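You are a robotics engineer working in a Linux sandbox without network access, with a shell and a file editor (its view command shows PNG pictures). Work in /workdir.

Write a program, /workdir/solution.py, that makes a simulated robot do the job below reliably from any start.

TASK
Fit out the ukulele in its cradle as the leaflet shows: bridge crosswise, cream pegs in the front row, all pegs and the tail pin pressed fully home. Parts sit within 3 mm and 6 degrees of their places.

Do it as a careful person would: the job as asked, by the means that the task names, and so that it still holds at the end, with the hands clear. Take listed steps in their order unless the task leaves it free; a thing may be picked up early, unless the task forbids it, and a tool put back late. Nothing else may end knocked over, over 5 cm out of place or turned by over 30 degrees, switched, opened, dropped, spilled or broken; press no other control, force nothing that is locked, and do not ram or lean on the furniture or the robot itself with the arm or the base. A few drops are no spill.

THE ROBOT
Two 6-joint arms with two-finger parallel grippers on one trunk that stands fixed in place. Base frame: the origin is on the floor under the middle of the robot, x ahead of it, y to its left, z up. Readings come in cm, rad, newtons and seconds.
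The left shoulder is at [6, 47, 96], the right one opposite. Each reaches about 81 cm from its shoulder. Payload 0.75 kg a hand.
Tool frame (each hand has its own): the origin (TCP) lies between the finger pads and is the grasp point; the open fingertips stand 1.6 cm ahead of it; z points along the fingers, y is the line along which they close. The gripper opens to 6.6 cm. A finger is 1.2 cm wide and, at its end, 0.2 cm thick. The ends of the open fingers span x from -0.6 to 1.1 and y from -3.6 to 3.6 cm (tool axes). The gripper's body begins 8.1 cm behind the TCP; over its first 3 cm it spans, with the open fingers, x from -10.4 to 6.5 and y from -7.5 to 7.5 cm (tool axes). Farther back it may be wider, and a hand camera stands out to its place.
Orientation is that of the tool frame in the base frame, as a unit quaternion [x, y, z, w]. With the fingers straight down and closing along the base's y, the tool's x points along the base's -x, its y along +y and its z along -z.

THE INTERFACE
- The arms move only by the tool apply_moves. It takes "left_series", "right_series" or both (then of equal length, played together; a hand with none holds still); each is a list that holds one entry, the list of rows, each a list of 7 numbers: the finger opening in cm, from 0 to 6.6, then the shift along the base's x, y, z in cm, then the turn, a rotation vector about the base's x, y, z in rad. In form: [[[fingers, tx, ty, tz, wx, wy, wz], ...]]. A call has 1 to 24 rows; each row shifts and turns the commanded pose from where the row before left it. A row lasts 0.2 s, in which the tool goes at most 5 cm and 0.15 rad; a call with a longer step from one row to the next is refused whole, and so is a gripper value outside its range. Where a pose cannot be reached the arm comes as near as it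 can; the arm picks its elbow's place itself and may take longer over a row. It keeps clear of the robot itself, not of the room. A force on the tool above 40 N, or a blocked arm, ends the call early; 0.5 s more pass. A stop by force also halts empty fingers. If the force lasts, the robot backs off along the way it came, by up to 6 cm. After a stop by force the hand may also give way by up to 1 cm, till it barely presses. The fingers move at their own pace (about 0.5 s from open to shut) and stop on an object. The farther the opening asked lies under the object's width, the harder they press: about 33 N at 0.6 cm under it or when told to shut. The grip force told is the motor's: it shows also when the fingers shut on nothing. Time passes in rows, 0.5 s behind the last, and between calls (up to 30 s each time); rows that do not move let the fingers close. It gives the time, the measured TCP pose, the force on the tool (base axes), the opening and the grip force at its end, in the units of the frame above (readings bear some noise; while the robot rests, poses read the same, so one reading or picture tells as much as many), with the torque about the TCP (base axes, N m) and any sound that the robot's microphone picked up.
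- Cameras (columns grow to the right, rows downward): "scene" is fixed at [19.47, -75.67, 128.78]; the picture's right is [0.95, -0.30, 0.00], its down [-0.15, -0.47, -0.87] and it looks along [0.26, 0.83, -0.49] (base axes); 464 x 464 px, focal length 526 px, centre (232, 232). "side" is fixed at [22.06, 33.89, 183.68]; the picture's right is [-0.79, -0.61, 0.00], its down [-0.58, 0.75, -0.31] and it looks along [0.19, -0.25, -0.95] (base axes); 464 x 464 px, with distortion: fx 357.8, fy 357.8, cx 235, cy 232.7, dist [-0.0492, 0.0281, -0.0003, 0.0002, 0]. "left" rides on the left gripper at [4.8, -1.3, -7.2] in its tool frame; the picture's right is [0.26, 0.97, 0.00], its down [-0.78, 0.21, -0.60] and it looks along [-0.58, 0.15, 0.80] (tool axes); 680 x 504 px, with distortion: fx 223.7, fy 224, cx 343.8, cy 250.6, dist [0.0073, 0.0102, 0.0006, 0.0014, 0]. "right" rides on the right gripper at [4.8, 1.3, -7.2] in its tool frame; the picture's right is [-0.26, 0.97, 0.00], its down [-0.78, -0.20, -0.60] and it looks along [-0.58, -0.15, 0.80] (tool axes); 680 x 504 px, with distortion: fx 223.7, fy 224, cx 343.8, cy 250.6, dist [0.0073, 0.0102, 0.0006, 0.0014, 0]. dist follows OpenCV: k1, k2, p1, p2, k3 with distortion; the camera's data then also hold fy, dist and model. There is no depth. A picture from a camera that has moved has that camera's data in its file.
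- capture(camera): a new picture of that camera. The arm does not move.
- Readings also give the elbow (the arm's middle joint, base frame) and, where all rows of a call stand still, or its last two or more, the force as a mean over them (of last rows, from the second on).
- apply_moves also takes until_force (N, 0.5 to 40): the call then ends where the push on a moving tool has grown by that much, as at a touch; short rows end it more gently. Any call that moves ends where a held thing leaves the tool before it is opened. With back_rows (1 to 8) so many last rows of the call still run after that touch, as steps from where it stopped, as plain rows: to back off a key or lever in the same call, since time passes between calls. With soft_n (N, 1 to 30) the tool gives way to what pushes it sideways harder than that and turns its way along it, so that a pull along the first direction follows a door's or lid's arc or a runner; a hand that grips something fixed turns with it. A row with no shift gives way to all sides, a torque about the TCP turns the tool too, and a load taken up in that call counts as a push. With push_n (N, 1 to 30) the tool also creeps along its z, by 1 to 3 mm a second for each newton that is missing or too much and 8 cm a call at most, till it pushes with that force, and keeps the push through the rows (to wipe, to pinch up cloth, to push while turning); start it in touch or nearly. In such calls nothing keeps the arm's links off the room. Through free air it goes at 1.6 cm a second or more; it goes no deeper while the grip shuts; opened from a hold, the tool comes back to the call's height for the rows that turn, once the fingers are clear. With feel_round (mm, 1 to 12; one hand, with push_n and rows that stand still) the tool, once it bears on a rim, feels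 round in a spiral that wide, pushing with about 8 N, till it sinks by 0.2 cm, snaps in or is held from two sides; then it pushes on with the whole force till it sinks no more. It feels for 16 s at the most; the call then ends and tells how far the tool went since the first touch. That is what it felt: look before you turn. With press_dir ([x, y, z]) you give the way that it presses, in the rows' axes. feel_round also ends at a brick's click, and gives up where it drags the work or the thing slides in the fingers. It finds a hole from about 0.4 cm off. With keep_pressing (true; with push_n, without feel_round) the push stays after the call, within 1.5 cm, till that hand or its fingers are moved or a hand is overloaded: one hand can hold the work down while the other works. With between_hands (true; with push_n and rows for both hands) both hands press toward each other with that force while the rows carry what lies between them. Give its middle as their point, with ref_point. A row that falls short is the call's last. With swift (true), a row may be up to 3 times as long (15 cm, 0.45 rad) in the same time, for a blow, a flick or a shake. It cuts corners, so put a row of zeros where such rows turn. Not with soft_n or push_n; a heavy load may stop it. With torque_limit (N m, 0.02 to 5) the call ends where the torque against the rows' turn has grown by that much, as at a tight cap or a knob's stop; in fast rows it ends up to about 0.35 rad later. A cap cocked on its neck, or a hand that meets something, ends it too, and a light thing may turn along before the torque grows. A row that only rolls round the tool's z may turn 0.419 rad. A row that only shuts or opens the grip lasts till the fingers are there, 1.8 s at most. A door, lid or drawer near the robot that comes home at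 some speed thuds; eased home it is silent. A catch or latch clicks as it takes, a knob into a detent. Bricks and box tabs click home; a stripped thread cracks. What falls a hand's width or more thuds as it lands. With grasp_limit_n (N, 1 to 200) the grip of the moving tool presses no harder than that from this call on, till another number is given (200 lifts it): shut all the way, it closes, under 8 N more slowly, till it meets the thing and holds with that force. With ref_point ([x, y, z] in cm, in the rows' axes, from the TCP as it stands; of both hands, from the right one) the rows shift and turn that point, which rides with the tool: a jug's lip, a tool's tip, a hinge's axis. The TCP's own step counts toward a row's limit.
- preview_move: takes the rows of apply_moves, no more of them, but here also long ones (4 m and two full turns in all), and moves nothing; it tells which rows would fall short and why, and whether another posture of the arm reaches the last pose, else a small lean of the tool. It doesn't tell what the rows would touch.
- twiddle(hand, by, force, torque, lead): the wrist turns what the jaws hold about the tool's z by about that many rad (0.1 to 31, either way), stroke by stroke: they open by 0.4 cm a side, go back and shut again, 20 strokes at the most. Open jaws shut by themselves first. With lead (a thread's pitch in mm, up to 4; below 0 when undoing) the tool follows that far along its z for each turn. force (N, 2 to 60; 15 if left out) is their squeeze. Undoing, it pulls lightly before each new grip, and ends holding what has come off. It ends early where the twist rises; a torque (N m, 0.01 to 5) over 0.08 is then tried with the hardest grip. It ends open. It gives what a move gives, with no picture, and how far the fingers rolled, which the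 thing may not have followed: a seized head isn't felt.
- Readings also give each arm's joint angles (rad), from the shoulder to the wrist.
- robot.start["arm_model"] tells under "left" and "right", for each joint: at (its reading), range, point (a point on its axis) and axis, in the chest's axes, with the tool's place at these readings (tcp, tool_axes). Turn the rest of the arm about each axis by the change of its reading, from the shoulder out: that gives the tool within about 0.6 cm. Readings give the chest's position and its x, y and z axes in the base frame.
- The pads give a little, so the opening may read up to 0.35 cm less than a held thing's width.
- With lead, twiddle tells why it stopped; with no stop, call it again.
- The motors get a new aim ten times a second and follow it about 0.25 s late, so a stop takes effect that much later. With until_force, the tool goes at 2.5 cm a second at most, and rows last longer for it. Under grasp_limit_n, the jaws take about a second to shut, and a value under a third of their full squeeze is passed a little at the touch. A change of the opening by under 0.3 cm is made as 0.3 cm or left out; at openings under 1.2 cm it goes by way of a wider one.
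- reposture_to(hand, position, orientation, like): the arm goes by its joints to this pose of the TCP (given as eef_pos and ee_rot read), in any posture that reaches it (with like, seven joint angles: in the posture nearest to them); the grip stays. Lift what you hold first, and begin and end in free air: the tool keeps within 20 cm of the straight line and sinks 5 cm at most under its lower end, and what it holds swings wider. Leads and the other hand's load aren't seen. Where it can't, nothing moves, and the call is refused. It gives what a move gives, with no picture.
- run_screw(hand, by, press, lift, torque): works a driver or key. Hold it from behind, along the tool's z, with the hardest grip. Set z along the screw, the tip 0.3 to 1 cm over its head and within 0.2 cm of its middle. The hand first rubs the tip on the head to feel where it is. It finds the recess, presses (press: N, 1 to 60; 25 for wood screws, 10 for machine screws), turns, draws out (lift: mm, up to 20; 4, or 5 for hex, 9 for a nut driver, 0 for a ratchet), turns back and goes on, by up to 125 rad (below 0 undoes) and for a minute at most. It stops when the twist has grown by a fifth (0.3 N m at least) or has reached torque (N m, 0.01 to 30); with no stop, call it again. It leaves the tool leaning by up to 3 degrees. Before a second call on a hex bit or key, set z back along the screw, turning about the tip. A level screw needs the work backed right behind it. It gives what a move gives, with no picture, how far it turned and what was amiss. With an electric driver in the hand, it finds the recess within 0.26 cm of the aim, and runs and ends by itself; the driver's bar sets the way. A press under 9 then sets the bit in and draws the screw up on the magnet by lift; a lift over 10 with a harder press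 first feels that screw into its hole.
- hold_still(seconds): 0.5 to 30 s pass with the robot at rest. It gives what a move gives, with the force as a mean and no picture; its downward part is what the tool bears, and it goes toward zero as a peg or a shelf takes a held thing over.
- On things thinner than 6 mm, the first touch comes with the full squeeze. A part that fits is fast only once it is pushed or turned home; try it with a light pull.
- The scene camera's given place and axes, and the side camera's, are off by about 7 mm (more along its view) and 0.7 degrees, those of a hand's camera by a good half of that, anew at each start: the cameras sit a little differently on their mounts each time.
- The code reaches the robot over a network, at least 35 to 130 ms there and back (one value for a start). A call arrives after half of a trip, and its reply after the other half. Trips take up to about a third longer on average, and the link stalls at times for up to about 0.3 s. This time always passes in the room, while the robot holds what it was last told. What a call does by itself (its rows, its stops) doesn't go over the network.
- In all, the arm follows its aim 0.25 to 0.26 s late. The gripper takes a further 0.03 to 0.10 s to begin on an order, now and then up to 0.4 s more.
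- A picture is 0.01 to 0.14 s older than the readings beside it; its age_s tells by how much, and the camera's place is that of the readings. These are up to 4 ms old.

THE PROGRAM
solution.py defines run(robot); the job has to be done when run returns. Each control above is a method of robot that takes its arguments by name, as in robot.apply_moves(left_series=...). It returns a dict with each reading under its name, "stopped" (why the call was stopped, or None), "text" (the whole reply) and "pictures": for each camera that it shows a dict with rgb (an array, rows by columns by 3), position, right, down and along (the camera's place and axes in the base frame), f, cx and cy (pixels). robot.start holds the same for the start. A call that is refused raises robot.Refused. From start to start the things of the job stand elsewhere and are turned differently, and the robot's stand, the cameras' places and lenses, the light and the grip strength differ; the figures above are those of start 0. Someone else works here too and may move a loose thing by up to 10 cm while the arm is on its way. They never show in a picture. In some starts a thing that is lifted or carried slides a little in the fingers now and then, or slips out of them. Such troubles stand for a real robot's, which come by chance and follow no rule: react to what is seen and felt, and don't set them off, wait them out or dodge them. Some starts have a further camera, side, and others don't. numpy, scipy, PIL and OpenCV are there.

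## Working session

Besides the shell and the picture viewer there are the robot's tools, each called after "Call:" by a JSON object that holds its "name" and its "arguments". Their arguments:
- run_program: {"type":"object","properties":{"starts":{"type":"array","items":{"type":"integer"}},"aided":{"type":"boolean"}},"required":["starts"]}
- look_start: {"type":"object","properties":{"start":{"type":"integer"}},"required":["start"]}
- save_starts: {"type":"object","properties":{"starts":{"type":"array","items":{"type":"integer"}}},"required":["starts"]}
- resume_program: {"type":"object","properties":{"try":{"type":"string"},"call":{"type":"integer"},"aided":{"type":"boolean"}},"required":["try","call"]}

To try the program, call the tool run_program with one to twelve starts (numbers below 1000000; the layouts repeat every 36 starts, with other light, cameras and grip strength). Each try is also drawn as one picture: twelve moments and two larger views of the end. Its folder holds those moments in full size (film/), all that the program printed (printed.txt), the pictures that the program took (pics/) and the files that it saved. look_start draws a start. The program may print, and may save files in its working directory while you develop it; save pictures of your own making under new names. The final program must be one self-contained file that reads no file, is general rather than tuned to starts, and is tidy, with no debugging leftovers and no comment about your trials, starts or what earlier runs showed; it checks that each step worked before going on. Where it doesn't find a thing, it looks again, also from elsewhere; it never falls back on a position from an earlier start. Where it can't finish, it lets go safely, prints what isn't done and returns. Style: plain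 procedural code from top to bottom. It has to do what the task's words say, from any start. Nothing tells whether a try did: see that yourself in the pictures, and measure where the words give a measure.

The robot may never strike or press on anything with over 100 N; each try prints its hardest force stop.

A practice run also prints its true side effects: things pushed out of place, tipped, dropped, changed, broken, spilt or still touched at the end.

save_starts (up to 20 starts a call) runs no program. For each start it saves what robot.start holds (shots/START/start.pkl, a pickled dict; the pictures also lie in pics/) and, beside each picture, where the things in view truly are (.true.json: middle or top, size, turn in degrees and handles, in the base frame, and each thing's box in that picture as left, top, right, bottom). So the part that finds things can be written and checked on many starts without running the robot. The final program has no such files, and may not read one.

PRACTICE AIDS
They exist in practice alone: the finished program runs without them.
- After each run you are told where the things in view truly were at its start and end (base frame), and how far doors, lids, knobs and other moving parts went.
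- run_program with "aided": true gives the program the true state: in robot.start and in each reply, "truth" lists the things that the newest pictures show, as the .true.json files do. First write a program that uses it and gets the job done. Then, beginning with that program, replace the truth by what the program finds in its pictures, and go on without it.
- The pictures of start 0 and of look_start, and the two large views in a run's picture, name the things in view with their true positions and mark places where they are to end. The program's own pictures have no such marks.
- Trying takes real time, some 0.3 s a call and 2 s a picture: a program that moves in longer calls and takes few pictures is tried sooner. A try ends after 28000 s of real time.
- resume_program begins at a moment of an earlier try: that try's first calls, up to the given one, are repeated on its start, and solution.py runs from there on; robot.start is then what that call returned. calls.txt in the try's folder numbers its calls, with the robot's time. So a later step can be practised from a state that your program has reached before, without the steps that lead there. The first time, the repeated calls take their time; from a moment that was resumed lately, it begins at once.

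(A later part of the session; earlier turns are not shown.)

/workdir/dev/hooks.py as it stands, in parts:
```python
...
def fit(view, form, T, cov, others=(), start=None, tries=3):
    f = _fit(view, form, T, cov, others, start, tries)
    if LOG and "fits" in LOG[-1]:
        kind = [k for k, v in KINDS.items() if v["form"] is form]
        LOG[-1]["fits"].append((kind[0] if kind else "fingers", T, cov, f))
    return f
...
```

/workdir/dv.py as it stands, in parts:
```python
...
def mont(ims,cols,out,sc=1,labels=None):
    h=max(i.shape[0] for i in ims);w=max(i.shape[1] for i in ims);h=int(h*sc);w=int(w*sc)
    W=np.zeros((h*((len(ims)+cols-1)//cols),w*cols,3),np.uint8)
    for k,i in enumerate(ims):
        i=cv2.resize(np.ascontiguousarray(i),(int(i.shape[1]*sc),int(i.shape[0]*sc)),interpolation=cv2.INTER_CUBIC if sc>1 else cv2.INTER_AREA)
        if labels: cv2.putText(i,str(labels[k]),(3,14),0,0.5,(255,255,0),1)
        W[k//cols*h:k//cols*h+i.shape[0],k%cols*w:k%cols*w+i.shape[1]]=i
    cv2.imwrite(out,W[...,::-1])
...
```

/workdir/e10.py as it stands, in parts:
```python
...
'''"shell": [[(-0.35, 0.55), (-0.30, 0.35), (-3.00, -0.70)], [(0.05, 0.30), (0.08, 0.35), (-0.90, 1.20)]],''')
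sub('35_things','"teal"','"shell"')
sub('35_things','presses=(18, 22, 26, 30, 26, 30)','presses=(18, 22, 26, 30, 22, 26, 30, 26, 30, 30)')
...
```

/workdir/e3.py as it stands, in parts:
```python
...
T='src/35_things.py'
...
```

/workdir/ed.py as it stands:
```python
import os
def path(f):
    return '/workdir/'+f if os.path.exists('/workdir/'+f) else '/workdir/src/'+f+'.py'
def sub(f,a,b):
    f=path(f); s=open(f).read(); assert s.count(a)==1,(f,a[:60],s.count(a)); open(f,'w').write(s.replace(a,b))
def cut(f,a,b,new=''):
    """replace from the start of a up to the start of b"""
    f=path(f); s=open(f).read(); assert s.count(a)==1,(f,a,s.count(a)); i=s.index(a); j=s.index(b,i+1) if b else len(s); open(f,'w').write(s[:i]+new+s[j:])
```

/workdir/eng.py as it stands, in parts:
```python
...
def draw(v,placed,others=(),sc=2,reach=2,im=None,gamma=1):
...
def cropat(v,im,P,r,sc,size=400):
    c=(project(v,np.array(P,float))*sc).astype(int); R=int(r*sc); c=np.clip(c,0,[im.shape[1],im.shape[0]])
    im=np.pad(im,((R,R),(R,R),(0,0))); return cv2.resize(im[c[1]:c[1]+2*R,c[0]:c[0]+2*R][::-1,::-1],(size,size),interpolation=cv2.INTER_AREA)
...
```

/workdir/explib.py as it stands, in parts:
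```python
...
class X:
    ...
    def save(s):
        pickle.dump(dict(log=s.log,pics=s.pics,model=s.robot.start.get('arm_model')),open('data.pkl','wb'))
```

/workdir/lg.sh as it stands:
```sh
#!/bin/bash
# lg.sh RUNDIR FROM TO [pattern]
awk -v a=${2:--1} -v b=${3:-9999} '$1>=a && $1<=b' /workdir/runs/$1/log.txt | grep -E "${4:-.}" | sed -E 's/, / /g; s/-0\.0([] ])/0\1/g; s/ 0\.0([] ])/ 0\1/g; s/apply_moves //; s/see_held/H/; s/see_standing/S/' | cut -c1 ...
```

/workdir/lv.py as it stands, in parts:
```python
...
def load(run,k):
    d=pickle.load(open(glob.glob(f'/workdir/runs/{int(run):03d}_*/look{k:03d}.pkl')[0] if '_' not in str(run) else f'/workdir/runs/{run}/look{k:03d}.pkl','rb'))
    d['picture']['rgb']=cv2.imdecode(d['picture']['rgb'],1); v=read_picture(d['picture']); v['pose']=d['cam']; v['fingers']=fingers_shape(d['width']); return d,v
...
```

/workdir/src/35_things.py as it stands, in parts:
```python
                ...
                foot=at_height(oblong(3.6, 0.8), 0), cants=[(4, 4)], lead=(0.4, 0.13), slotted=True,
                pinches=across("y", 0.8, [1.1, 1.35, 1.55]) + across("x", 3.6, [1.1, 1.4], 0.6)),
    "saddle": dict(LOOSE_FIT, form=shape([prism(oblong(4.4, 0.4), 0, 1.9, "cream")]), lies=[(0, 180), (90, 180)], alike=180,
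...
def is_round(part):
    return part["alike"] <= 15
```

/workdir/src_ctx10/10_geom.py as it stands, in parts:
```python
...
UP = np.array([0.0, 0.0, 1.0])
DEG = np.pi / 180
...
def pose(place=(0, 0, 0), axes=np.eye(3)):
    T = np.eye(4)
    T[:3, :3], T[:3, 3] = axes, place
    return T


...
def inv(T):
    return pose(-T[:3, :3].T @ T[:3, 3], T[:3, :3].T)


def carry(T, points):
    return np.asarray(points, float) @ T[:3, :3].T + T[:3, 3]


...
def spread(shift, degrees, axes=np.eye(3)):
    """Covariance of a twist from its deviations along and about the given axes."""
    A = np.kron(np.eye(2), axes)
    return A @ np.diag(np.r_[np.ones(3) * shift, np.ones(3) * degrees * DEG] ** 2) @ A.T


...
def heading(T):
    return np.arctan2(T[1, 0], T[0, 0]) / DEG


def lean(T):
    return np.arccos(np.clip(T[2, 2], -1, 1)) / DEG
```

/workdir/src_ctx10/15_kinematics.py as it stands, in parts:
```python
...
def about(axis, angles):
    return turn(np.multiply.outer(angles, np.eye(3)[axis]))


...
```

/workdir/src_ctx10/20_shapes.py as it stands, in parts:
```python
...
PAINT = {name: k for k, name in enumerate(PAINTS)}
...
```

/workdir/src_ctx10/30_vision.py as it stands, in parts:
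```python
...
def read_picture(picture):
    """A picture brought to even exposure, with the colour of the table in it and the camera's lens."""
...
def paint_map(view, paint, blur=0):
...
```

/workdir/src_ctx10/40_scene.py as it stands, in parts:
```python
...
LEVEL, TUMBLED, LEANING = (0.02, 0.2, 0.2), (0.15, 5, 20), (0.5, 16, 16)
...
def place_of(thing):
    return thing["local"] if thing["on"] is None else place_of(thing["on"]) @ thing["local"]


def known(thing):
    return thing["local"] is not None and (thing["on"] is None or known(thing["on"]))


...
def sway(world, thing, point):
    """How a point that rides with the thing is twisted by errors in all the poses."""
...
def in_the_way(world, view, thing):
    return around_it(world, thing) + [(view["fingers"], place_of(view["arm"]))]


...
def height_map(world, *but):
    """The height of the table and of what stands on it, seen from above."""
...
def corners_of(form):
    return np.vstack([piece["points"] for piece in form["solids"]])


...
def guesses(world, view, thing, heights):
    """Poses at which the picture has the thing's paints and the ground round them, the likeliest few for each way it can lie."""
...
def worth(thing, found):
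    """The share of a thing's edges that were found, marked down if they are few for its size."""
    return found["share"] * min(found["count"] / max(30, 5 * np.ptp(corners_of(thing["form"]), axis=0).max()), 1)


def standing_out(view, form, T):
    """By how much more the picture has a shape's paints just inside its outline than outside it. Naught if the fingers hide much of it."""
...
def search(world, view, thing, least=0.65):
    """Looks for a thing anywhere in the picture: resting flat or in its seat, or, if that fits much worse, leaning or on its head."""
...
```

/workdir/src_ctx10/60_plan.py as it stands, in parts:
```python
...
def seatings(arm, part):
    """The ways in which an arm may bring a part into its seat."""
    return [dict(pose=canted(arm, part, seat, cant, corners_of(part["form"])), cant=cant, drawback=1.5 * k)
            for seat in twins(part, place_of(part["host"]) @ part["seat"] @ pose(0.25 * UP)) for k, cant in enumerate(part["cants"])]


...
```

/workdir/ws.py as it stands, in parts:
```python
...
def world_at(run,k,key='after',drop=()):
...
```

```bash
cd /workdir; cat dev/hooks.py | head -70; cat sm.py
```

```text
import pickle, time, traceback
LOG, MOVES, CLOCK, BUDGET = [], [], [0.0], dict(looks=450, wall=3600)
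_look, _fit, _run = look, fit, run
OUT = open("log.txt", "w")
def fmt(a):
    return " ".join(str(np.round(x, 2).tolist() if isinstance(x, np.ndarray) else round(float(x), 2) if isinstance(x, (float, np.floating)) else x) for x in a)
def say(*a):
    OUT.write("%d " % (len(LOG) - 1) + fmt(a) + "\n"); OUT.flush()
def snapshot(world):
    return {n: place_of(t) for n, t in world["things"].items() if known(t)}
def close_log(world):
    if LOG and "after" not in LOG[-1]:
        LOG[-1]["after"] = snapshot(world); LOG[-1]["cam"] = LOG[-1].pop("view")["pose"]
        pickle.dump(LOG[-1], open("look%03d.pkl" % (len(LOG) - 1), "wb")); LOG[-1] = dict(after=0)
class Spy:
    def __init__(s, robot): s.robot, s.start, s.Refused, s.calls = robot, robot.start, robot.Refused, 0
    def __getattr__(s, name):
        def call(**k):
            r = getattr(s.robot, name)(**k); s.last = r; s.calls += 1; CLOCK[0] = r.get("time", CLOCK[0])
            extra = {k: v for k, v in r.items() if not k.startswith(("left_", "right_", "chest")) and k not in ("text", "pictures", "time", "truth", "taken", "stops so far") and "allow a turn" not in k and v is not None}
            if extra: say("call", s.calls, name, str(extra)[:300])
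            return r
        return call
def look(world, arm):
    close_log(world)
    if len(LOG) > BUDGET["looks"] or time.time() - T0 > BUDGET["wall"]: raise RuntimeError("budget")
    LOG.append(dict(fits=[], hand=arm["name"], width=arm["width"], before=snapshot(world), call=world["robot"].calls))
    view = _look(world, arm); r = world["robot"].last
    pic = dict(r["pictures"][arm["name"]]); pic["rgb"] = cv2.imencode(".png", pic["rgb"])[1]
    LOG[-1].update(picture=pic, view=view, q=arm["q"], truth=r.get("truth"))
    return view
def fit(view, form, T, cov, others=(), start=None, tries=3):
    f = _fit(view, form, T, cov, others, start, tries)
    if LOG and "fits" in LOG[-1]:
        kind = [k for k, v in KINDS.items() if v["form"] is form]
        LOG[-1]["fits"].append((kind[0] if kind else "fingers", T, cov, f))
    return f
_send, SENDS = send, []
def send(world, arm, aims, **o):
    close_log(world)
    r = _send(world, arm, aims, **o); SENDS.append((len(LOG), arm["name"], arm["aim"], arm["q"], len(aims))); arm["force"] = np.array(world["robot"].last[arm["name"] + "_contact_force"])
    return r
def shares():
    return " ".join("%s %.2f/%d" % (k[:3], f["share"], f["count"]) for k, _, _, f in LOG[-1].get("fits", [])[-3:])
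_follow = follow
def follow(world, arm, path, free=True, newtons=0):
    rec = dict(hand=arm["name"], q0=arm["q"], aim0=arm["aim"], path=np.array(path), lags=arm["lags"].copy(), free=free, newtons=newtons, look=len(LOG), astray=arm["astray"])
    r = _follow(world, arm, path, free, newtons)
    MOVES.append(dict(rec, q=arm["q"], aim=arm["aim"], ran=r, force=arm["force"], links=arm["links"]))
    return r
def where(part):
    if not known(part) or not known(part["host"]): return ["?"]
    S = seat_of(part, part["depth"]); d = twist_to(S, place_of(part)); o = outward(part["hand"], S); B = np.array([o, np.cross(UP, o), UP])
    if part["kind"] in ("nut", "saddle"): B = np.array([np.sign(S[0, 0]) * S[:3, 0], np.sign(S[1, 1]) * S[:3, 1], UP])
    return ["%+.2f %+.2f" % tuple((B @ d[:3])[:2]), "h %+.2f %+.2f" % (over_rim(part).min(), over_rim(part).max()), "r %+.1f %+.1f %+.1f" % tuple(B @ d[3:] / DEG)]
def traced(name, tell):
    inner = globals()[name]
    def outer(world, *a, **k):
        c = world["robot"].calls; r = inner(world, *a, **k); say(name, *tell(r, world["robot"].calls - c, *a)); return r
    globals()[name] = outer
traced("see_held", lambda r, n, p: [*where(p), "F", p["hand"]["force"].round(0).astype(int), "w", p["hand"]["width"], (inv(p["hand"]["local"]) @ place_of(p))[:3, 3], shares()])
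traced("see_standing", lambda r, n, a, p: [r, place_of(p)[:3, 3] if known(p) else None, shares()])
traced("line_up", lambda r, n, p, *a: [n, *where(p)])
traced("sink", lambda r, n, p, by, *a: [by, *where(p), p["hand"]["force"].round(0).astype(int)])
traced("inspect", lambda r, n, v, p: [p["name"], r, "proud", proud(p), *where(p), shares()])
traced("enter", lambda r, n, p, c: ["-----", p["name"], r, n])
traced("push_in", lambda r, n, p: [n, *where(p)])
traced("press", lambda r, n, p, f: [f])
import sys,glob,re
for d in sorted(glob.glob('runs/%03d_start*'%int(sys.argv[1]))):
    out=[];n=dict(t=0,p=0,f=0,r=0,k=0,s=0); ev=[]; first=0
    for l in open(d+'/log.txt'):
        w=l.split()
        if w[1]=='line_up': n['t']+=1
        elif w[1]=='press': n['p']+=1
        elif w[1]=='find': n['f']+=1
        elif w[1]=='set_down': n['r']+=1
        elif w[1]=='pick': n['k']+=1
        elif w[1]=='call':
            if 'stopped' in l: n['s']+=1
            ev+=re.findall('thud|pop|slip|left the',l)[:1]
        elif w[1]=='fit_part':
            m=re.search(r'===== (.*) (True|False)',l); nm=m[1][:3]+(m[1][-1] if m[1][-1].isdigit() else '')
            odd=''.join(f'{k}{v}' for k,v in n.items() if v>(1 if k in 'tk' else 0))
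            if odd or ev or m[2]=='False': out.append(f"{nm}@{first}{'' if m[2]=='True' else ' FAIL'} {odd} {','.join(ev)}".strip())
            n=dict.fromkeys(n,0); ev=[]; first=int(w[0])+1
    print(d[5:],'; '.join(out), ('| open @%d '%first+''.join(f'{k}{v}' for k,v in n.items() if v)) if any(n.values()) else '')
```

```bash
cd /workdir; cat > t48.py <<'E'
"""nut/saddle grips: height of lower fingertip corner over the part's bottom vs tries"""
from lv import *
import re
name=sys.argv[1]
for d in sorted(sum((glob.glob('runs/%03d_start*'%int(r)) for r in sys.argv[2:]),[])):
    tries=0; out=[]; first=None
    for l in open(d+'/log.txt'):
        w=l.split()
        if w[1]=='line_up': tries+=1; first=first or int(w[0])
        if w[1]=='enter':
            if name in l:
                D,_=load(d[5:],first); A=D['after']; G=inv(A[name])@A[D['hand']]
                c=carry(G,[(0.84,0,1.6),(-0.165,0,1.6)])[:,2]; T=A[D['hand']]
                out.append('%s t%d lo %.2f hi %.2f tilt %.0f w%.1f'%(w[-2][0],tries,c.min(),c.max(),np.degrees(np.arcsin(-T[2,0])),D['width']))
            tries=0; first=None
    print(d[5:],' | '.join(out))
E
python3 t48.py nut 19 21 22 27
```

```text
019_start1 T t4 lo 1.41 hi 2.12 tilt 40 w0.7
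019_start10 T t1 lo 1.50 hi 1.85 tilt 16 w0.7
019_start11 T t1 lo 1.41 hi 1.66 tilt 11 w0.7
019_start2 F t10 lo 1.00 hi 1.66 tilt 37 w0.7 | T t1 lo 1.17 hi 1.81 tilt 36 w0.7
019_start4 T t1 lo 1.38 hi 1.70 tilt 15 w0.7
019_start6 T t1 lo 1.36 hi 1.62 tilt 11 w0.7
019_start7 T t1 lo 1.27 hi 1.61 tilt 16 w0.7
019_start9 T t2 lo 1.41 hi 1.51 tilt 1 w0.7
021_start13 T t1 lo 1.17 hi 1.86 tilt 39 w0.7
021_start14 T t1 lo 0.99 hi 1.71 tilt 41 w0.7
021_start16 T t5 lo 1.15 hi 1.78 tilt 34 w0.7
021_start17 T t1 lo 1.45 hi 1.71 tilt 11 w0.7
021_start18 T t1 lo 1.61 hi 1.90 tilt 12 w0.7
021_start19 F t3 lo 1.67 hi 1.94 tilt 11 w0.7
021_start23 T t2 lo 1.28 hi 1.93 tilt 36 w0.7
021_start27 T t1 lo 1.26 hi 1.74 tilt 25 w0.7
022_start20 T t1 lo 1.48 hi 1.70 tilt 9 w0.7
022_start21 T t1 lo 0.96 hi 1.52 tilt 30 w3.5
022_start22 T t3 lo 1.42 hi 1.62 tilt 7 w0.7
022_start24 T t1 lo 1.61 hi 1.77 tilt 5 w0.7
022_start25 T t1 lo 1.19 hi 1.90 tilt 41 w0.7
022_start32 T t2 lo 1.42 hi 2.04 tilt 34 w0.7
022_start33 T t1 lo 1.20 hi 1.83 tilt 34 w0.7
022_start36 T t1 lo 1.22 hi 1.87 tilt 36 w0.7
022_start37 T t1 lo 1.33 hi 2.01 tilt 39 w0.7
022_start38 T t1 lo 1.43 hi 2.06 tilt 35 w0.7
027_start28 T t1 lo 1.45 hi 1.71 tilt 10 w0.7
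027_start30 T t1 lo 1.41 hi 1.77 tilt 17 w0.7
027_start44 F t10 lo 1.08 hi 1.72 tilt 35 w0.7 | F t10 lo 1.01 hi 1.72 tilt 40 w0.7 | F t10 lo 1.08 hi 1.78 tilt 41 w0.7 | F t10 lo 0.81 hi 1.54 tilt 43 w0.7 | T t5 lo 1.13 hi 1.82 tilt 39 w0.7
027_start49 T t1 lo 1.37 hi 2.07 tilt 40 w0.7
027_start51 T t1 lo 1.68 hi 1.91 tilt 10 w0.7
027_start52 T t2 lo 0.99 hi 1.71 tilt 41 w0.7
027_start59 T t1 lo 1.29 hi 1.91 tilt 34 w0.7
027_start67 T t1 lo 1.51 hi 1.57 tilt -0 w0.7
027_start72 T t5 lo 1.17 hi 1.83 tilt 36 w0.7
027_start73 T t6 lo 0.99 hi 1.68 tilt 40 w0.7 | T t1 lo 1.26 hi 1.94 tilt 38 w0.7
```

```bash
cd /workdir; python3 - <<'E'
from ed import *
sub('60_plan','''pose(0.25 * UP)) for k''','''pose((0.05 if part["slotted"] else 0.25) * UP))
            for k''')
sub('35_things','[1.1, 1.35, 1.55]','[1.1, 1.35, 1.55, 1.7]')
E
grep -n "def seatings" -A6 src/60_plan*; rm -f v/a.png; python3 lv.py 027_start44 225 226 227 228 229 230 full raw; sed -n 1550,1560p runs/027_start44/calls.txt | cut -c1-200
```

```text
88:def seatings(arm, part):
89-    """The ways in which an arm may bring a part into its seat."""
90-    return [dict(pose=canted(arm, part, seat, cant, corners_of(part["form"])), cant=cant, drawback=1.5 * k)
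91-            for seat in twins(part, place_of(part["host"]) @ part["seat"] @ pose((0.05 if part["slotted"] else 0.25) * UP))
92-            for k, cant in enumerate(part["cants"])]
93-
94-
1550 2054.0 s capture
1551 2057.1 s apply_moves
1552 2057.2 s capture
1553 2059.7 s apply_moves
1554 2061.1 s apply_moves
1555 2063.5 s apply_moves
1556 2065.7 s apply_moves
1557 2068.1 s apply_moves
1558 2068.9 s reposture_to
1559 2073.7 s apply_moves
1560 2073.8 s capture
```

View /workdir/v/a.png

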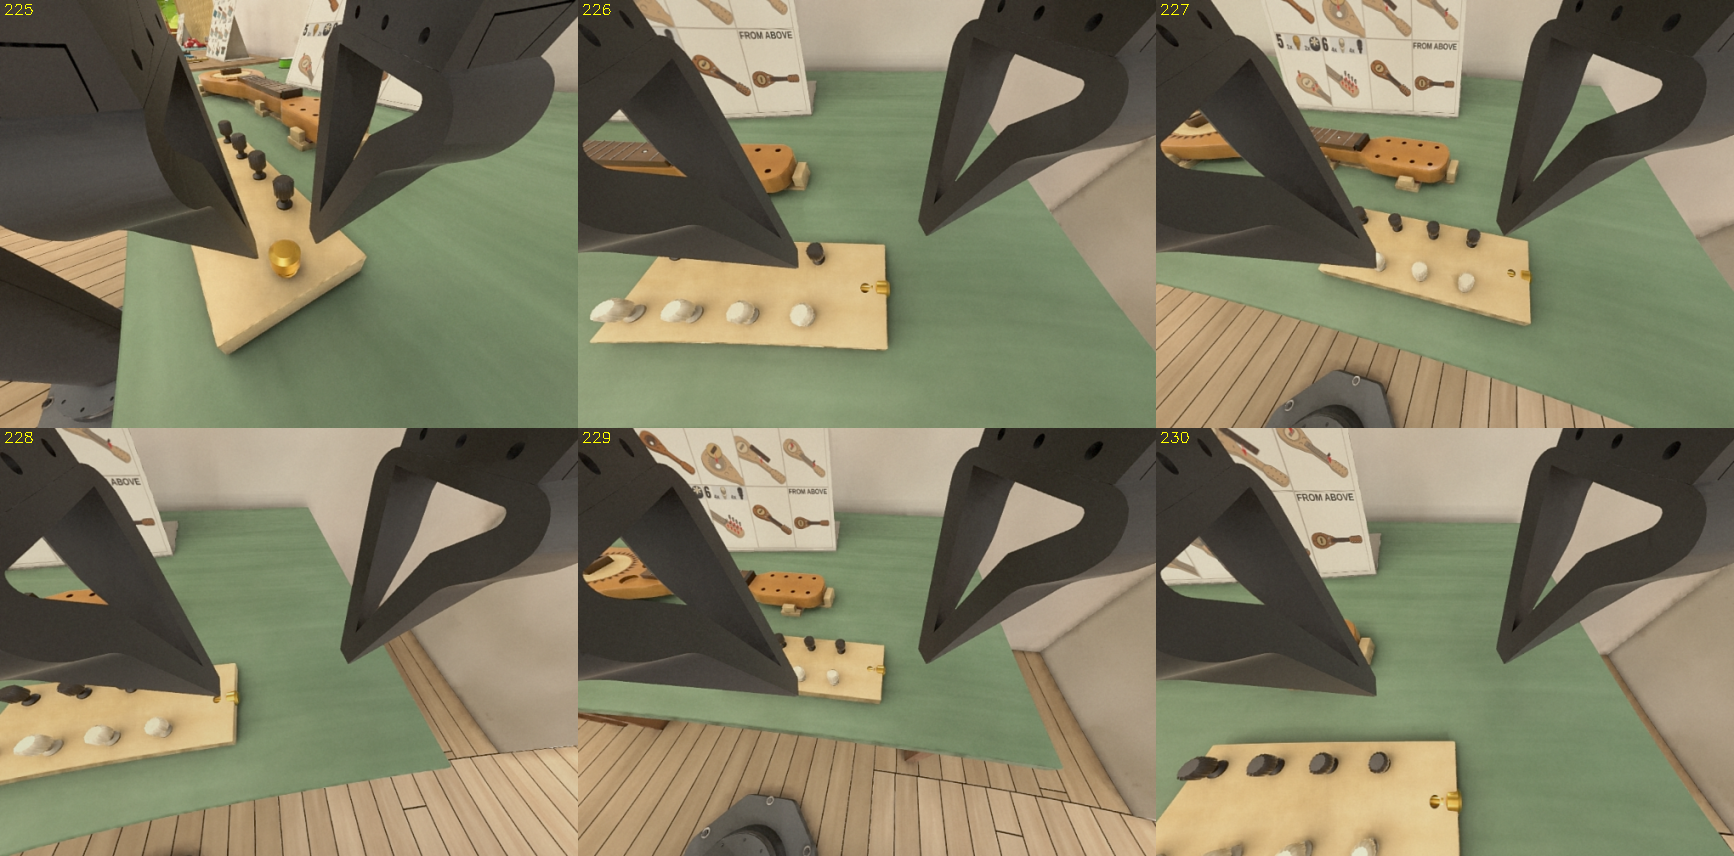

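```bash
cd /workdir; cat > t49.py <<'E'
from ws import *
run=sys.argv[1]; name=sys.argv[2].replace('_',' '); ims=[]
for k in sys.argv[3:]:
    w,v,D=world_at(run,int(k),drop=(name,)); w['begun']=True
    t=w['things'][name]; t['hand']=v['arm']; t['local']=None; H=height_map(w,t,*(part for part in w["parts"] if np.ptp(corners_of(part["form"])) < 6)); table=w['things']['table']; rough=0.4+np.ptp(corners_of(t['form']))/40
    print(k,'rack' in D['after']); res=[]
    for T in guesses(w,v,t,H):
      for leaning in (0,1):
        slant = LEANING if leaning else t.get("slant", TUMBLED if 45 < lean(T) < 135 and is_round(t) else LEVEL)
        cam=sway(w,table,T[:3,3])-sway(w,v['arm'],T[:3,3]); cov=spread([rough,rough,slant[0]],[*slant[1:],10],about(2,heading(T)*DEG))+cam@w['cov']@cam.T
        f=fit(v,t['form'],T,cov,in_the_way(w,v,t),tries=3); so=standing_out(v,t['form'],f['pose'])
        res.append((worth(t,f)-max(0.5-so,0),f['pose'],'  guess %s %d %d L%d -> %s %d %d %.2f/%d worth %.2f out %.2f'%(T[:3,3].round(1),round(heading(T)),round(lean(T)),leaning,f['pose'][:3,3].round(1),round(heading(f['pose'])),round(lean(f['pose'])),f['share'],f['count'],worth(t,f),so)))
    res.sort(key=lambda r:-r[0])
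    for r in res[:4]: print(r[2])
    if res:
        im=draw(v,[(t['form'],res[0][1])],sc=8,gamma=0.8); ims.append(cropat(v,im,carry(res[0][1],1.5*UP),30,8,380))
    print('  search',search(w,v,t), place_of(t)[:3,3].round(2) if known(t) else '')
mont(ims,5,'/workdir/v/a.png',1)
E
rm -f v/a.png; python3 t49.py 027_start44 tail_pin 226 227 228 229 230
```

```text
226 True
  guess [ 44.  -34.9  76.4] -20 83 L0 -> [ 43.9 -34.9  76.4] -16 83 0.45/16 worth 0.24 out 0.33
  guess [ 44.  -34.9  76.4] -20 83 L1 -> [ 43.8 -34.9  76.4] -16 75 0.39/18 worth 0.23 out 0.30
  guess [ 43.4 -38.3  76.4] -180 83 L0 -> [ 43.5 -38.   76.4] 166 83 0.25/13 worth 0.11 out 0.37
  guess [ 42.8 -34.9  76.4] 20 83 L0 -> [ 43.3 -34.9  76.5] 13 84 0.35/13 worth 0.15 out 0.26
  search False 
227 True
  guess [ 58.9 -20.2  78.4] -140 83 L1 -> [ 59.  -20.1  78.5] -141 78 0.25/5 worth 0.04 out 0.31
  guess [ 58.  -17.7  78.4] -20 83 L1 -> [ 57.9 -17.1  78.6] -23 65 0.11/4 worth 0.01 out 0.29
  guess [ 57.4 -21.1  78.4] -180 83 L1 -> [ 57.4 -20.7  78.5] -180 77 0.17/4 worth 0.02 out 0.24
  guess [ 58.9 -16.6  78.4] -40 83 L1 -> [ 59.  -16.6  78.4] -40 81 0.13/4 worth 0.02 out 0.19
  search False 
228 True
  guess [ 43.6 -35.3  76.4] -20 83 L1 -> [ 43.8 -34.9  76.5] -23 92 0.39/12 worth 0.16 out 0.32
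  guess [ 43.6 -35.3  76.4] -20 83 L0 -> [ 43.7 -35.   76.5] -22 83 0.26/9 worth 0.08 out 0.29
  guess [ 43.4 -37.8  74. ] -7 0 L0 -> [ 42.8 -37.2  74. ] -7 1 0.17/7 worth 0.04 out 0.25
  guess [ 43.  -36.2  75.8] -7 0 L1 -> [ 42.6 -36.8  75.4] -8 17 0.16/7 worth 0.04 out 0.24
  search False 
229 True
  guess [ 57.  -19.4  80.9] -7 180 L0 -> [ 55.7 -19.5  80.5] -7 179 0.38/5 worth 0.06 out 0.37
  guess [ 57.  -22.6  77.7] -7 0 L1 -> [ 56.2 -22.5  76.8] -8 41 0.18/5 worth 0.03 out 0.36
  guess [ 58.2 -17.8  77.7] -7 0 L1 -> [ 58.3 -17.7  78. ] -7 4 0.18/4 worth 0.02 out 0.32
  guess [ 57.4 -21.5  78.3] -180 83 L0 -> [ 56.3 -21.5  78. ] -165 89 0.29/4 worth 0.04 out 0.26
  search False 
230 True
  guess [ 43.4 -34.5  76.4] 0 83 L0 -> [ 44.  -34.7  76.4] 0 83 0.45/17 worth 0.26 out 0.28
  guess [ 43.8 -37.   79. ] -7 180 L1 -> [ 43.6 -37.3  79. ] -9 165 0.30/15 worth 0.15 out 0.38
  guess [ 44.2 -35.4  79. ] -7 180 L0 -> [ 43.9 -37.   79. ] -7 179 0.33/12 worth 0.13 out 0.37
  guess [ 43.4 -34.5  76.4] 0 83 L1 -> [ 43.5 -34.7  76.4] -1 85 0.40/15 worth 0.20 out 0.28
  search False 
```

View /workdir/v/a.png

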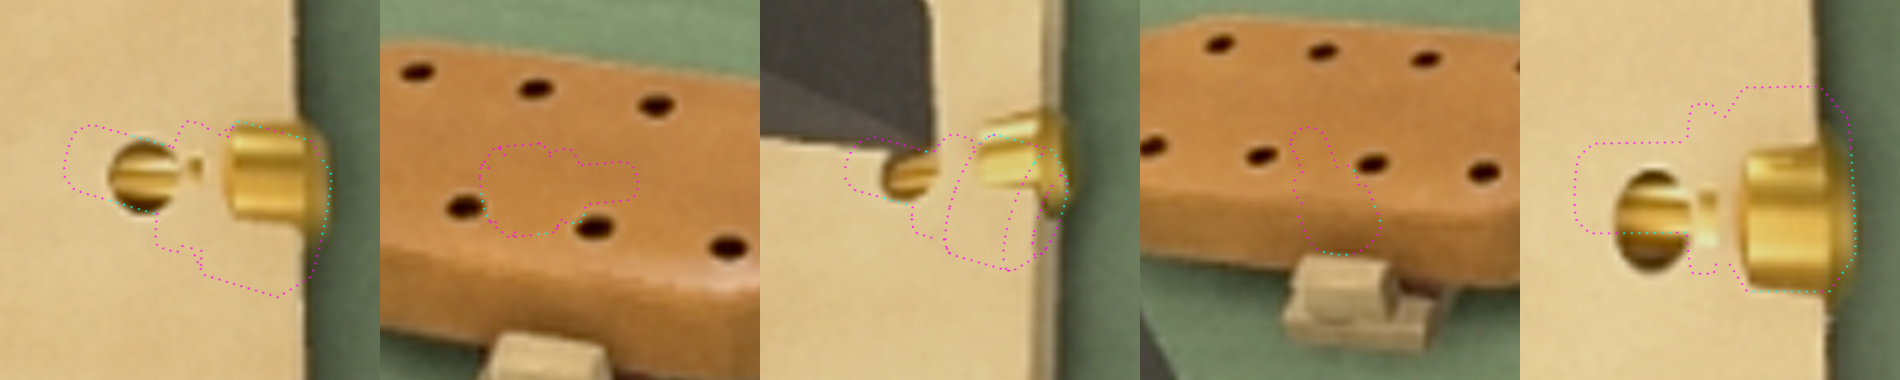

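```bash
cd /workdir; for f in runs/0{16,17,18,19,21,22,27}_*/log.txt; do grep -B2 -A1 "left the tool" $f | grep -v sink | cut -c1-130 | sed -E "s/, / /g; s/the commanded.*//" | awk -v f=$f 'NR==1{print f} {print "   "$0}'; done | head -80
```

```text
runs/018_start0/log.txt
   149 see_standing True [42.11 -30.47 74.43] uku 0.76/68 rac 1.00/260 cre 0.66/29
   150 see_standing True [42.11 -30.47 74.43] uku 0.71/53 rac 0.99/281 cre 0.67/36
   150 call 637 apply_moves {'stopped': 'stopped in row 7 (right hand): the held thing left the tool; 
   150 see_held -18.80 -0.60 h -0.60 -0.59 r -0.0 +0.9 +0.0 F [0 -1 1] w 0.0 [0.82 -0.0 4.28] 
runs/018_start29/log.txt
   15 see_standing True [39.4 -10.19 74.78] uku 0.85/191 fre 0.85/646 fre 0.85/646
   16 see_standing True [39.4 -10.19 74.77] uku 0.49/63 fre 0.75/662 fre 0.75/662
   16 call 64 apply_moves {'stopped': 'stopped in row 8 (right hand): the held thing left the tool; 
   16 see_held -13.80 +8.84 h -1.44 -0.94 r -1.4 +1.8 +2.8 F [-7 -4 -1] w 0.0 [-1.24 0.0 2.75] 
runs/019_start1/log.txt
   188 see_standing True [40.03 1.73 74.04] tai 0.54/21 tai 0.59/23 tai 0.55/46
   189 see_standing True [40.04 1.74 74.03] tai 0.40/28 tai 0.42/17 tai 0.59/58
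   189 call 1177 apply_moves {'stopped': 'stopped in row 7 (left hand): the held thing left the tool; 
   189 see_held -12.35 -34.59 h -0.65 -0.64 r -0.7 +0.1 -0.0 F [-3 3 0] w 0.0 [0.88 0.0 3.68] 
runs/019_start4/log.txt
   8 see_held -21.00 +15.11 h -1.71 -1.55 r +0.6 +0.7 +14.8 F [16 -5 -8] w 1.71 [0.67 -0.0 2.71] uku 0.07/30 sou 0.75/267 sou 0.7
   8 pick soundboard True left cost 1.4 w 1.8 tilt 28.12 False
   8 call 31 apply_moves {'stopped': 'stopped in row 6 (left hand): the held thing left the tool; 
   8 see_held -21.14 +15.09 h +4.40 +4.69 r +0.4 +1.7 +15.1 F [16 -3 1] w 0.0 [0.67 -0.0 2.71] 
runs/021_start13/log.txt
   16 pick fretboard True left cost 7.27 w 4.2 tilt 29.46 False
   17 see_held -3.69 -3.01 h +0.96 +1.69 r +7.6 -4.2 -0.5 F [-17 10 2] w 4.1 [-6.26 0.05 6.47] uku 0.96/305 fre 0.57/108 fre 0.65
   17 call 61 apply_moves {'stopped': 'stopped in row 7 (left hand): the held thing left the tool; 
   17 see_held +0.02 -0.24 h +2.18 +2.18 r +6.3 -7.6 -0.4 F [1 0 0] w 0.0 [-6.26 0.05 6.47] 
runs/021_start14/log.txt
   74 see_held -39.24 +4.97 h -1.40 -1.37 r -0.4 +0.6 -0.0 F [6 -9 -11] w 2.63 [1.06 -0.0 2.2] uku 0.00/0 med 0.55/45 med 0.54/42
   74 pick medallion 1 True left cost 4.89 w 2.8 tilt 43.82 False
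   74 call 352 apply_moves {'stopped': 'stopped in row 7 (left hand): the held thing left the tool; 
   74 see_held -6.63 +0.62 h +4.94 +5.90 r -9.6 +17.8 +1.8 F [2 -1 1] w 0.0 [1.06 -0.0 2.2] 
runs/021_start19/log.txt
   47 see_held -0.08 +0.02 h -0.57 +0.04 r -4.0 +8.9 -0.7 F [-3 -3 5] w 0.66 [1.32 -0.07 3.2] uku 0.92/402 nut 0.59/16 nut 0.88/3
   47 call 192 apply_moves {'stopped': 'stopped in row 9 (right hand): the held thing left the tool; 
   47 see_held -0.26 -0.13 h +0.73 +1.06 r -4.0 +4.4 -0.1 F [15 8 -5] w 0.0 [1.32 -0.07 3.2] 
runs/021_start23/log.txt
   8 see_standing True [66.74 44.7 74.04] uku 0.00/0 sou 0.91/356 sou 0.91/356
   9 see_standing True [66.74 44.7 74.04] uku 0.00/0 sou 0.92/362 sou 0.92/362
   9 call 33 apply_moves {'stopped': 'stopped in row 7 (left hand): the held thing left the tool; 
   9 see_held -4.24 +22.96 h -0.99 -0.91 r -0.0 +0.5 +57.6 F [-17 4 1] w 0.0 [0.7 0.0 2.46] 
runs/027_start44/log.txt
   224 see_standing True [43.99 -35.76 74.44] cre 0.00/0 cre 0.58/15 tai 0.76/60
   225 see_standing True [43.99 -35.75 74.44] cre 0.00/0 cre 0.00/0 tai 0.81/75
   225 call 1555 apply_moves {'stopped': 'stopped in row 7 (right hand): the held thing left the tool; 
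   225 see_held -63.66 -24.54 h -0.63 -0.63 r +0.3 +0.3 +0.0 F [0 1 1] w 0.0 [0.86 0.0 3.77] 
runs/027_start51/log.txt
   129 see_standing True [32.24 -40.3 74.43] cre 0.84/53 cre 0.00/0 cre 0.79/38
   130 see_standing True [32.24 -40.3 74.43] cre 0.65/56 cre 0.00/0 cre 0.69/40
   130 call 572 apply_moves {'stopped': 'stopped in row 7 (right hand): the held thing left the tool; 
   130 see_held -17.39 -0.39 h -0.66 -0.65 r -0.2 +0.7 +0.0 F [-4 -1 -1] w 0.0 [0.88 0.0 4.28] 
runs/027_start59/log.txt
   11 call 41 apply_moves {'stopped': 'stopped in row 1 (left hand): the held thing left the tool; 
```

```bash
cd /workdir; ./lg.sh 027_start51 130 145 | grep -v sink | cut -c1-140 | head -12; ./lg.sh 018_start0 150 165 | grep -v sink | cut -c1-140 | head -8;  rm -f v/a.png; python3 - <<'E'
import sys; sys.argv=['x']
from lv import *
ims=[]
for run,k,n in (('027_start51',130,'cream peg 2'),('027_start51',131,'cream peg 2'),('018_start0',150,None),('018_start0',151,None),('018_start0',152,None)):
    try:
        D,v=load(run,k); im=draw(v,[],sc=3,gamma=0.8); ims.append(cropat(v,im,np.array([32.24,-40.3,76]) if n else np.array([42.1,-30.5,76]),80,3,380))
    except Exception as e: print(e)
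mont(ims,5,'/workdir/v/a.png',1)
E
```

```text
130 S True [32.24 -40.3 74.43] cre 0.65/56 cre 0.00/0 cre 0.69/40
130 call 572 {'stopped': 'stopped in row 7 (right hand): the held thing left the tool; the commanded pose is now the measured one' 'stopped 
130 H -17.39 -0.39 h -0.66 -0.65 r -0.2 +0.7 +0.0 F [-4 -1 -1] w 0 [0.88 0 4.28] 
130 pick cream peg 2 False right cost 0.42 w 1.6 tilt 10.02 False
131 find cream peg 2 True [32.31 -40.38 74.4] 0.03
132 S True [32.33 -40.43 74.41] cre 0.67/22 cre 0.77/23 cre 0.86/36
133 S True [32.33 -40.44 74.41] cre 0.75/27 cre 0.61/20 cre 0.88/49
134 H -17.34 -0.47 h -0.61 -0.59 r -0.9 +1.5 +0.0 F [-3 0 -10] w 1.43 [1.01 -0.02 4.3] uku 0.86/71 cre 0.65/25 cre 0.62/30
134 pick cream peg 2 True right cost 0.44 w 1.6 tilt 10.03 False
135 H -0.20 +0.12 h +5.18 +5.19 r +0.0 +1.2 +0.0 F [-14 -2 0] w 1.43 [1.06 -0.02 4.33] uku 0.60/178 uku 0.59/177 cre 0.84/40
136 H +0.04 -0.13 h +1.50 +1.51 r -0.4 +0.1 0 F [4 1 6] w 1.43 [1.1 -0.03 4.32] uku 0.88/209 cre 0.91/48
137 H +0.19 +0.03 h +0.54 +0.55 r -0.1 +0.2 +0.0 F [-2 0 5] w 1.43 [1.11 -0.04 4.32] uku 0.89/221 cre 0.89/48
150 S True [42.11 -30.47 74.43] uku 0.71/53 rac 0.99/281 cre 0.67/36
150 call 637 {'stopped': 'stopped in row 7 (right hand): the held thing left the tool; the commanded pose is now the measured one' 'stopped 
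150 H -18.80 -0.60 h -0.60 -0.59 r 0 +0.9 +0.0 F [0 -1 1] w 0 [0.82 0 4.28] 
150 pick cream peg 4 False right cost 0.03 w 1.6 tilt 10.02 False
151 find cream peg 4 True [42.15 -30.58 74.42] 0.02
152 S True [42.15 -30.59 74.42] uku 0.44/78 rac 1.00/325 cre 0.85/33
153 S True [42.2 -30.58 74.42] uku 0.59/45 rac 1.00/289 cre 0.67/35
154 H -18.52 -0.62 h -0.47 -0.47 r +0.0 +0.4 +0.0 F [0 -1 -10] w 1.43 [0.8 0 4.24] uku 0.86/73 cre 0.60/27 cre 0.65/29
```

View /workdir/v/a.png

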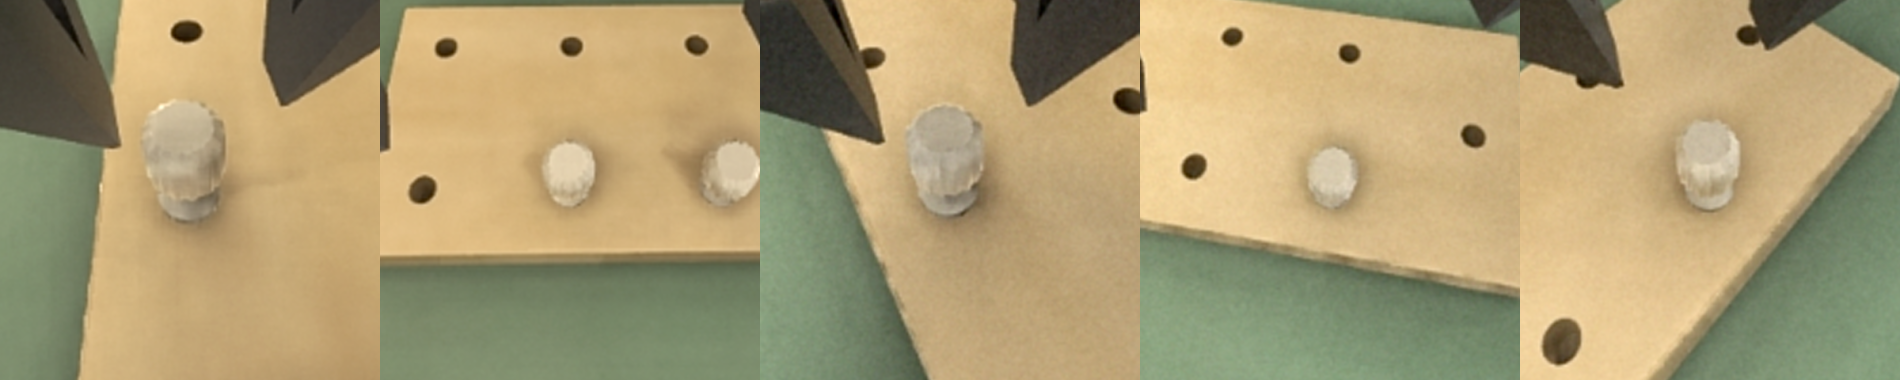

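```bash
cd /workdir; ls shots | sort -n | tr '\n' ' '; cat > t50.py <<'E'
from lv import *
def stats(p):
    v=read_picture(p); rgb=p['rgb']; g=float(np.median(v['rgb'][...,1][rgb[...,1]>50]/rgb[...,1][rgb[...,1]>50])); t=np.exp(v['table'])-6
    gr=rgb[...,1].astype(np.float32); m=cv2.erode((paint_map(v,PAINT['table'])>0.9).astype(np.uint8),np.ones((7,7)))>0
    noise=(gr-cv2.blur(gr,(3,3)))[m].std()*g if m.sum()>100 else 0
    G=cv2.GaussianBlur(gr,(0,0),1.5); e=np.hypot(cv2.Sobel(G,-1,1,0),cv2.Sobel(G,-1,0,1)); G0=cv2.GaussianBlur(gr,(0,0),0.5); e0=np.hypot(cv2.Sobel(G0,-1,1,0),cv2.Sobel(G0,-1,0,1)); top=e>np.percentile(e,99)
    return 120/g,np.log(t[0]/t[1]),np.log(t[2]/t[1]),noise,np.median(e0[top]/e[top]),(rgb[...,0]>250).mean()
if __name__=='__main__':
    R=[]
    for s in (sys.argv[1:] or sorted(map(int,os.listdir('shots')))):
        st=pickle.load(open(f'shots/{s}/start.pkl','rb')); R.append([int(s),*stats(st['pictures']['left']),*stats(st['pictures']['right'])])
    R=np.array(R); np.save('expo.npy',R)
    for j,n in enumerate('bright rg bg noise sharp'.split()):
        for o,h in ((1,'L'),(7,'R')):
            k=np.argsort(R[:,o+j]); print(n,h,'lo',' '.join('%d:%.3g'%(R[i,0],R[i,o+j]) for i in k[:4]),'| med %.3g | hi'%np.median(R[:,o+j]),' '.join('%d:%.3g'%(R[i,0],R[i,o+j]) for i in k[-5:]))
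E
sed -i '1a import os' t50.py; python3 t50.py
```

```text
0 1 2 3 4 5 6 7 8 9 10 11 12 13 14 15 16 17 18 19 20 21 22 23 24 25 26 27 28 29 30 31 32 33 34 35 36 37 38 39 bright L lo 10:98 29:102 14:104 8:104 | med 121 | hi 13:143 17:144 11:151 35:157 23:174
bright R lo 2:95 16:98 20:100 28:100 | med 117 | hi 34:133 4:135 30:136 23:142 17:143
rg L lo 23:-0.239 16:-0.235 5:-0.233 38:-0.229 | med -0.172 | hi 11:-0.119 2:-0.119 25:-0.117 33:-0.0979 14:-0.08
rg R lo 16:-0.267 31:-0.266 5:-0.261 23:-0.255 | med -0.188 | hi 2:-0.135 19:-0.131 34:-0.128 13:-0.128 33:-0.08
bg L lo 33:-0.376 14:-0.354 10:-0.336 25:-0.333 | med -0.293 | hi 20:-0.244 34:-0.234 3:-0.229 23:-0.21 18:-0.179
bg R lo 33:-0.379 2:-0.349 13:-0.34 14:-0.335 | med -0.271 | hi 29:-0.223 5:-0.214 38:-0.208 23:-0.194 18:-0.172
noise L lo 6:0.564 20:0.597 39:0.608 15:0.647 | med 1 | hi 13:1.8 31:1.94 36:1.97 16:2.15 29:2.28
noise R lo 4:0.552 13:0.658 22:0.678 1:0.69 | med 1.1 | hi 36:1.92 35:1.96 16:1.98 12:2.02 10:2.03
sharp L lo 39:1.43 24:1.45 6:1.46 11:1.47 | med 1.63 | hi 12:1.71 0:1.71 27:1.74 35:1.75 13:1.77
sharp R lo 3:1.43 17:1.44 12:1.44 5:1.45 | med 1.57 | hi 29:1.67 30:1.69 34:1.73 35:1.75 15:1.83
```

Call:
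{"name": "save_starts", "arguments": {"starts": [44,49,100,101,102,103,104,105,106,107,108,109,110,111,112,113,114,115,116,117]}}

```text
shots/44: start.pkl, pics/000_scene.true.json, pics/000_right.true.json, pics/000_left.true.json, pics/000_side.true.json
shots/49: start.pkl, pics/000_scene.true.json, pics/000_right.true.json, pics/000_left.true.json, pics/000_side.true.json
shots/100: start.pkl, pics/000_scene.true.json, pics/000_right.true.json, pics/000_left.true.json, pics/000_side.true.json
shots/101: start.pkl, pics/000_scene.true.json, pics/000_right.true.json, pics/000_left.true.json, pics/000_side.true.json
shots/102: start.pkl, pics/000_scene.true.json, pics/000_right.true.json, pics/000_left.true.json, pics/000_side.true.json
shots/103: start.pkl, pics/000_scene.true.json, pics/000_right.true.json, pics/000_left.true.json, pics/000_side.true.json
shots/104: start.pkl, pics/000_scene.true.json, pics/000_right.true.json, pics/000_left.true.json, pics/000_side.true.json
shots/105: start.pkl, pics/000_scene.true.json, pics/000_right.true.json, pics/000_left.true.json, pics/000_side.true.json
shots/106: start.pkl, pics/000_scene.true.json, pics/000_right.true.json, pics/000_left.true.json, pics/000_side.true.json
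shots/107: start.pkl, pics/000_scene.true.json, pics/000_right.true.json, pics/000_left.true.json, pics/000_side.true.json
shots/108: start.pkl, pics/000_scene.true.json, pics/000_right.true.json, pics/000_left.true.json, pics/000_side.true.json
shots/109: start.pkl, pics/000_scene.true.json, pics/000_right.true.json, pics/000_left.true.json, pics/000_side.true.json
shots/110: start.pkl, pics/000_scene.true.json, pics/000_right.true.json, pics/000_left.true.json, pics/000_side.true.json
shots/111: start.pkl, pics/000_scene.true.json, pics/000_right.true.json, pics/000_left.true.json, pics/000_side.true.json
shots/112: start.pkl, pics/000_scene.true.json, pics/000_right.true.json, pics/000_left.true.json, pics/000_side.true.json
shots/113: start.pkl, pics/000_scene.true.json, pics/000_right.true.json, pics/000_left.true.json, pics/000_side.true.json
shots/114: start.pkl, pics/000_scene.true.json, pics/000_right.true.json, pics/000_left.true.json, pics/000_side.true.json
shots/115: start.pkl, pics/000_scene.true.json, pics/000_right.true.json, pics/000_left.true.json, pics/000_side.true.json
shots/116: start.pkl, pics/000_scene.true.json, pics/000_right.true.json, pics/000_left.true.json, pics/000_side.true.json
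shots/117: start.pkl, pics/000_scene.true.json, pics/000_right.true.json, pics/000_left.true.json, pics/000_side.true.json
```

Call:
{"name": "save_starts", "arguments": {"starts": [118,119,120,121,122,123,124,125,126,127,128,129,130,131,132,133,134,135,136,137]}}

```text
shots/118: start.pkl, pics/000_scene.true.json, pics/000_right.true.json, pics/000_left.true.json, pics/000_side.true.json
shots/119: start.pkl, pics/000_scene.true.json, pics/000_right.true.json, pics/000_left.true.json, pics/000_side.true.json
shots/120: start.pkl, pics/000_scene.true.json, pics/000_right.true.json, pics/000_left.true.json, pics/000_side.true.json
shots/121: start.pkl, pics/000_scene.true.json, pics/000_right.true.json, pics/000_left.true.json, pics/000_side.true.json
shots/122: start.pkl, pics/000_scene.true.json, pics/000_right.true.json, pics/000_left.true.json, pics/000_side.true.json
shots/123: start.pkl, pics/000_scene.true.json, pics/000_right.true.json, pics/000_left.true.json, pics/000_side.true.json
shots/124: start.pkl, pics/000_scene.true.json, pics/000_right.true.json, pics/000_left.true.json, pics/000_side.true.json
shots/125: start.pkl, pics/000_scene.true.json, pics/000_right.true.json, pics/000_left.true.json, pics/000_side.true.json
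shots/126: start.pkl, pics/000_scene.true.json, pics/000_right.true.json, pics/000_left.true.json, pics/000_side.true.json
shots/127: start.pkl, pics/000_scene.true.json, pics/000_right.true.json, pics/000_left.true.json, pics/000_side.true.json
shots/128: start.pkl, pics/000_scene.true.json, pics/000_right.true.json, pics/000_left.true.json, pics/000_side.true.json
shots/129: start.pkl, pics/000_scene.true.json, pics/000_right.true.json, pics/000_left.true.json, pics/000_side.true.json
shots/130: start.pkl, pics/000_scene.true.json, pics/000_right.true.json, pics/000_left.true.json, pics/000_side.true.json
shots/131: start.pkl, pics/000_scene.true.json, pics/000_right.true.json, pics/000_left.true.json, pics/000_side.true.json
shots/132: start.pkl, pics/000_scene.true.json, pics/000_right.true.json, pics/000_left.true.json, pics/000_side.true.json
shots/133: start.pkl, pics/000_scene.true.json, pics/000_right.true.json, pics/000_left.true.json, pics/000_side.true.json
shots/134: start.pkl, pics/000_scene.true.json, pics/000_right.true.json, pics/000_left.true.json, pics/000_side.true.json
shots/135: start.pkl, pics/000_scene.true.json, pics/000_right.true.json, pics/000_left.true.json, pics/000_side.true.json
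shots/136: start.pkl, pics/000_scene.true.json, pics/000_right.true.json, pics/000_left.true.json, pics/000_side.true.json
shots/137: start.pkl, pics/000_scene.true.json, pics/000_right.true.json, pics/000_left.true.json, pics/000_side.true.json
```

Call:
{"name": "save_starts", "arguments": {"starts": [138,139,140,141,142,143,144,145,146,147,148,149,150,151,152,153,154,155,156,157]}}

```text
shots/138: start.pkl, pics/000_scene.true.json, pics/000_right.true.json, pics/000_left.true.json, pics/000_side.true.json
shots/139: start.pkl, pics/000_scene.true.json, pics/000_right.true.json, pics/000_left.true.json, pics/000_side.true.json
shots/140: start.pkl, pics/000_scene.true.json, pics/000_right.true.json, pics/000_left.true.json, pics/000_side.true.json
shots/141: start.pkl, pics/000_scene.true.json, pics/000_right.true.json, pics/000_left.true.json, pics/000_side.true.json
shots/142: start.pkl, pics/000_scene.true.json, pics/000_right.true.json, pics/000_left.true.json, pics/000_side.true.json
shots/143: start.pkl, pics/000_scene.true.json, pics/000_right.true.json, pics/000_left.true.json, pics/000_side.true.json
shots/144: start.pkl, pics/000_scene.true.json, pics/000_right.true.json, pics/000_left.true.json, pics/000_side.true.json
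shots/145: start.pkl, pics/000_scene.true.json, pics/000_right.true.json, pics/000_left.true.json, pics/000_side.true.json
shots/146: start.pkl, pics/000_scene.true.json, pics/000_right.true.json, pics/000_left.true.json, pics/000_side.true.json
shots/147: start.pkl, pics/000_scene.true.json, pics/000_right.true.json, pics/000_left.true.json, pics/000_side.true.json
shots/148: start.pkl, pics/000_scene.true.json, pics/000_right.true.json, pics/000_left.true.json, pics/000_side.true.json
shots/149: start.pkl, pics/000_scene.true.json, pics/000_right.true.json, pics/000_left.true.json, pics/000_side.true.json
shots/150: start.pkl, pics/000_scene.true.json, pics/000_right.true.json, pics/000_left.true.json, pics/000_side.true.json
shots/151: start.pkl, pics/000_scene.true.json, pics/000_right.true.json, pics/000_left.true.json, pics/000_side.true.json
shots/152: start.pkl, pics/000_scene.true.json, pics/000_right.true.json, pics/000_left.true.json, pics/000_side.true.json
shots/153: start.pkl, pics/000_scene.true.json, pics/000_right.true.json, pics/000_left.true.json, pics/000_side.true.json
shots/154: start.pkl, pics/000_scene.true.json, pics/000_right.true.json, pics/000_left.true.json, pics/000_side.true.json
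shots/155: start.pkl, pics/000_scene.true.json, pics/000_right.true.json, pics/000_left.true.json, pics/000_side.true.json
shots/156: start.pkl, pics/000_scene.true.json, pics/000_right.true.json, pics/000_left.true.json, pics/000_side.true.json
shots/157: start.pkl, pics/000_scene.true.json, pics/000_right.true.json, pics/000_left.true.json, pics/000_side.true.json
```

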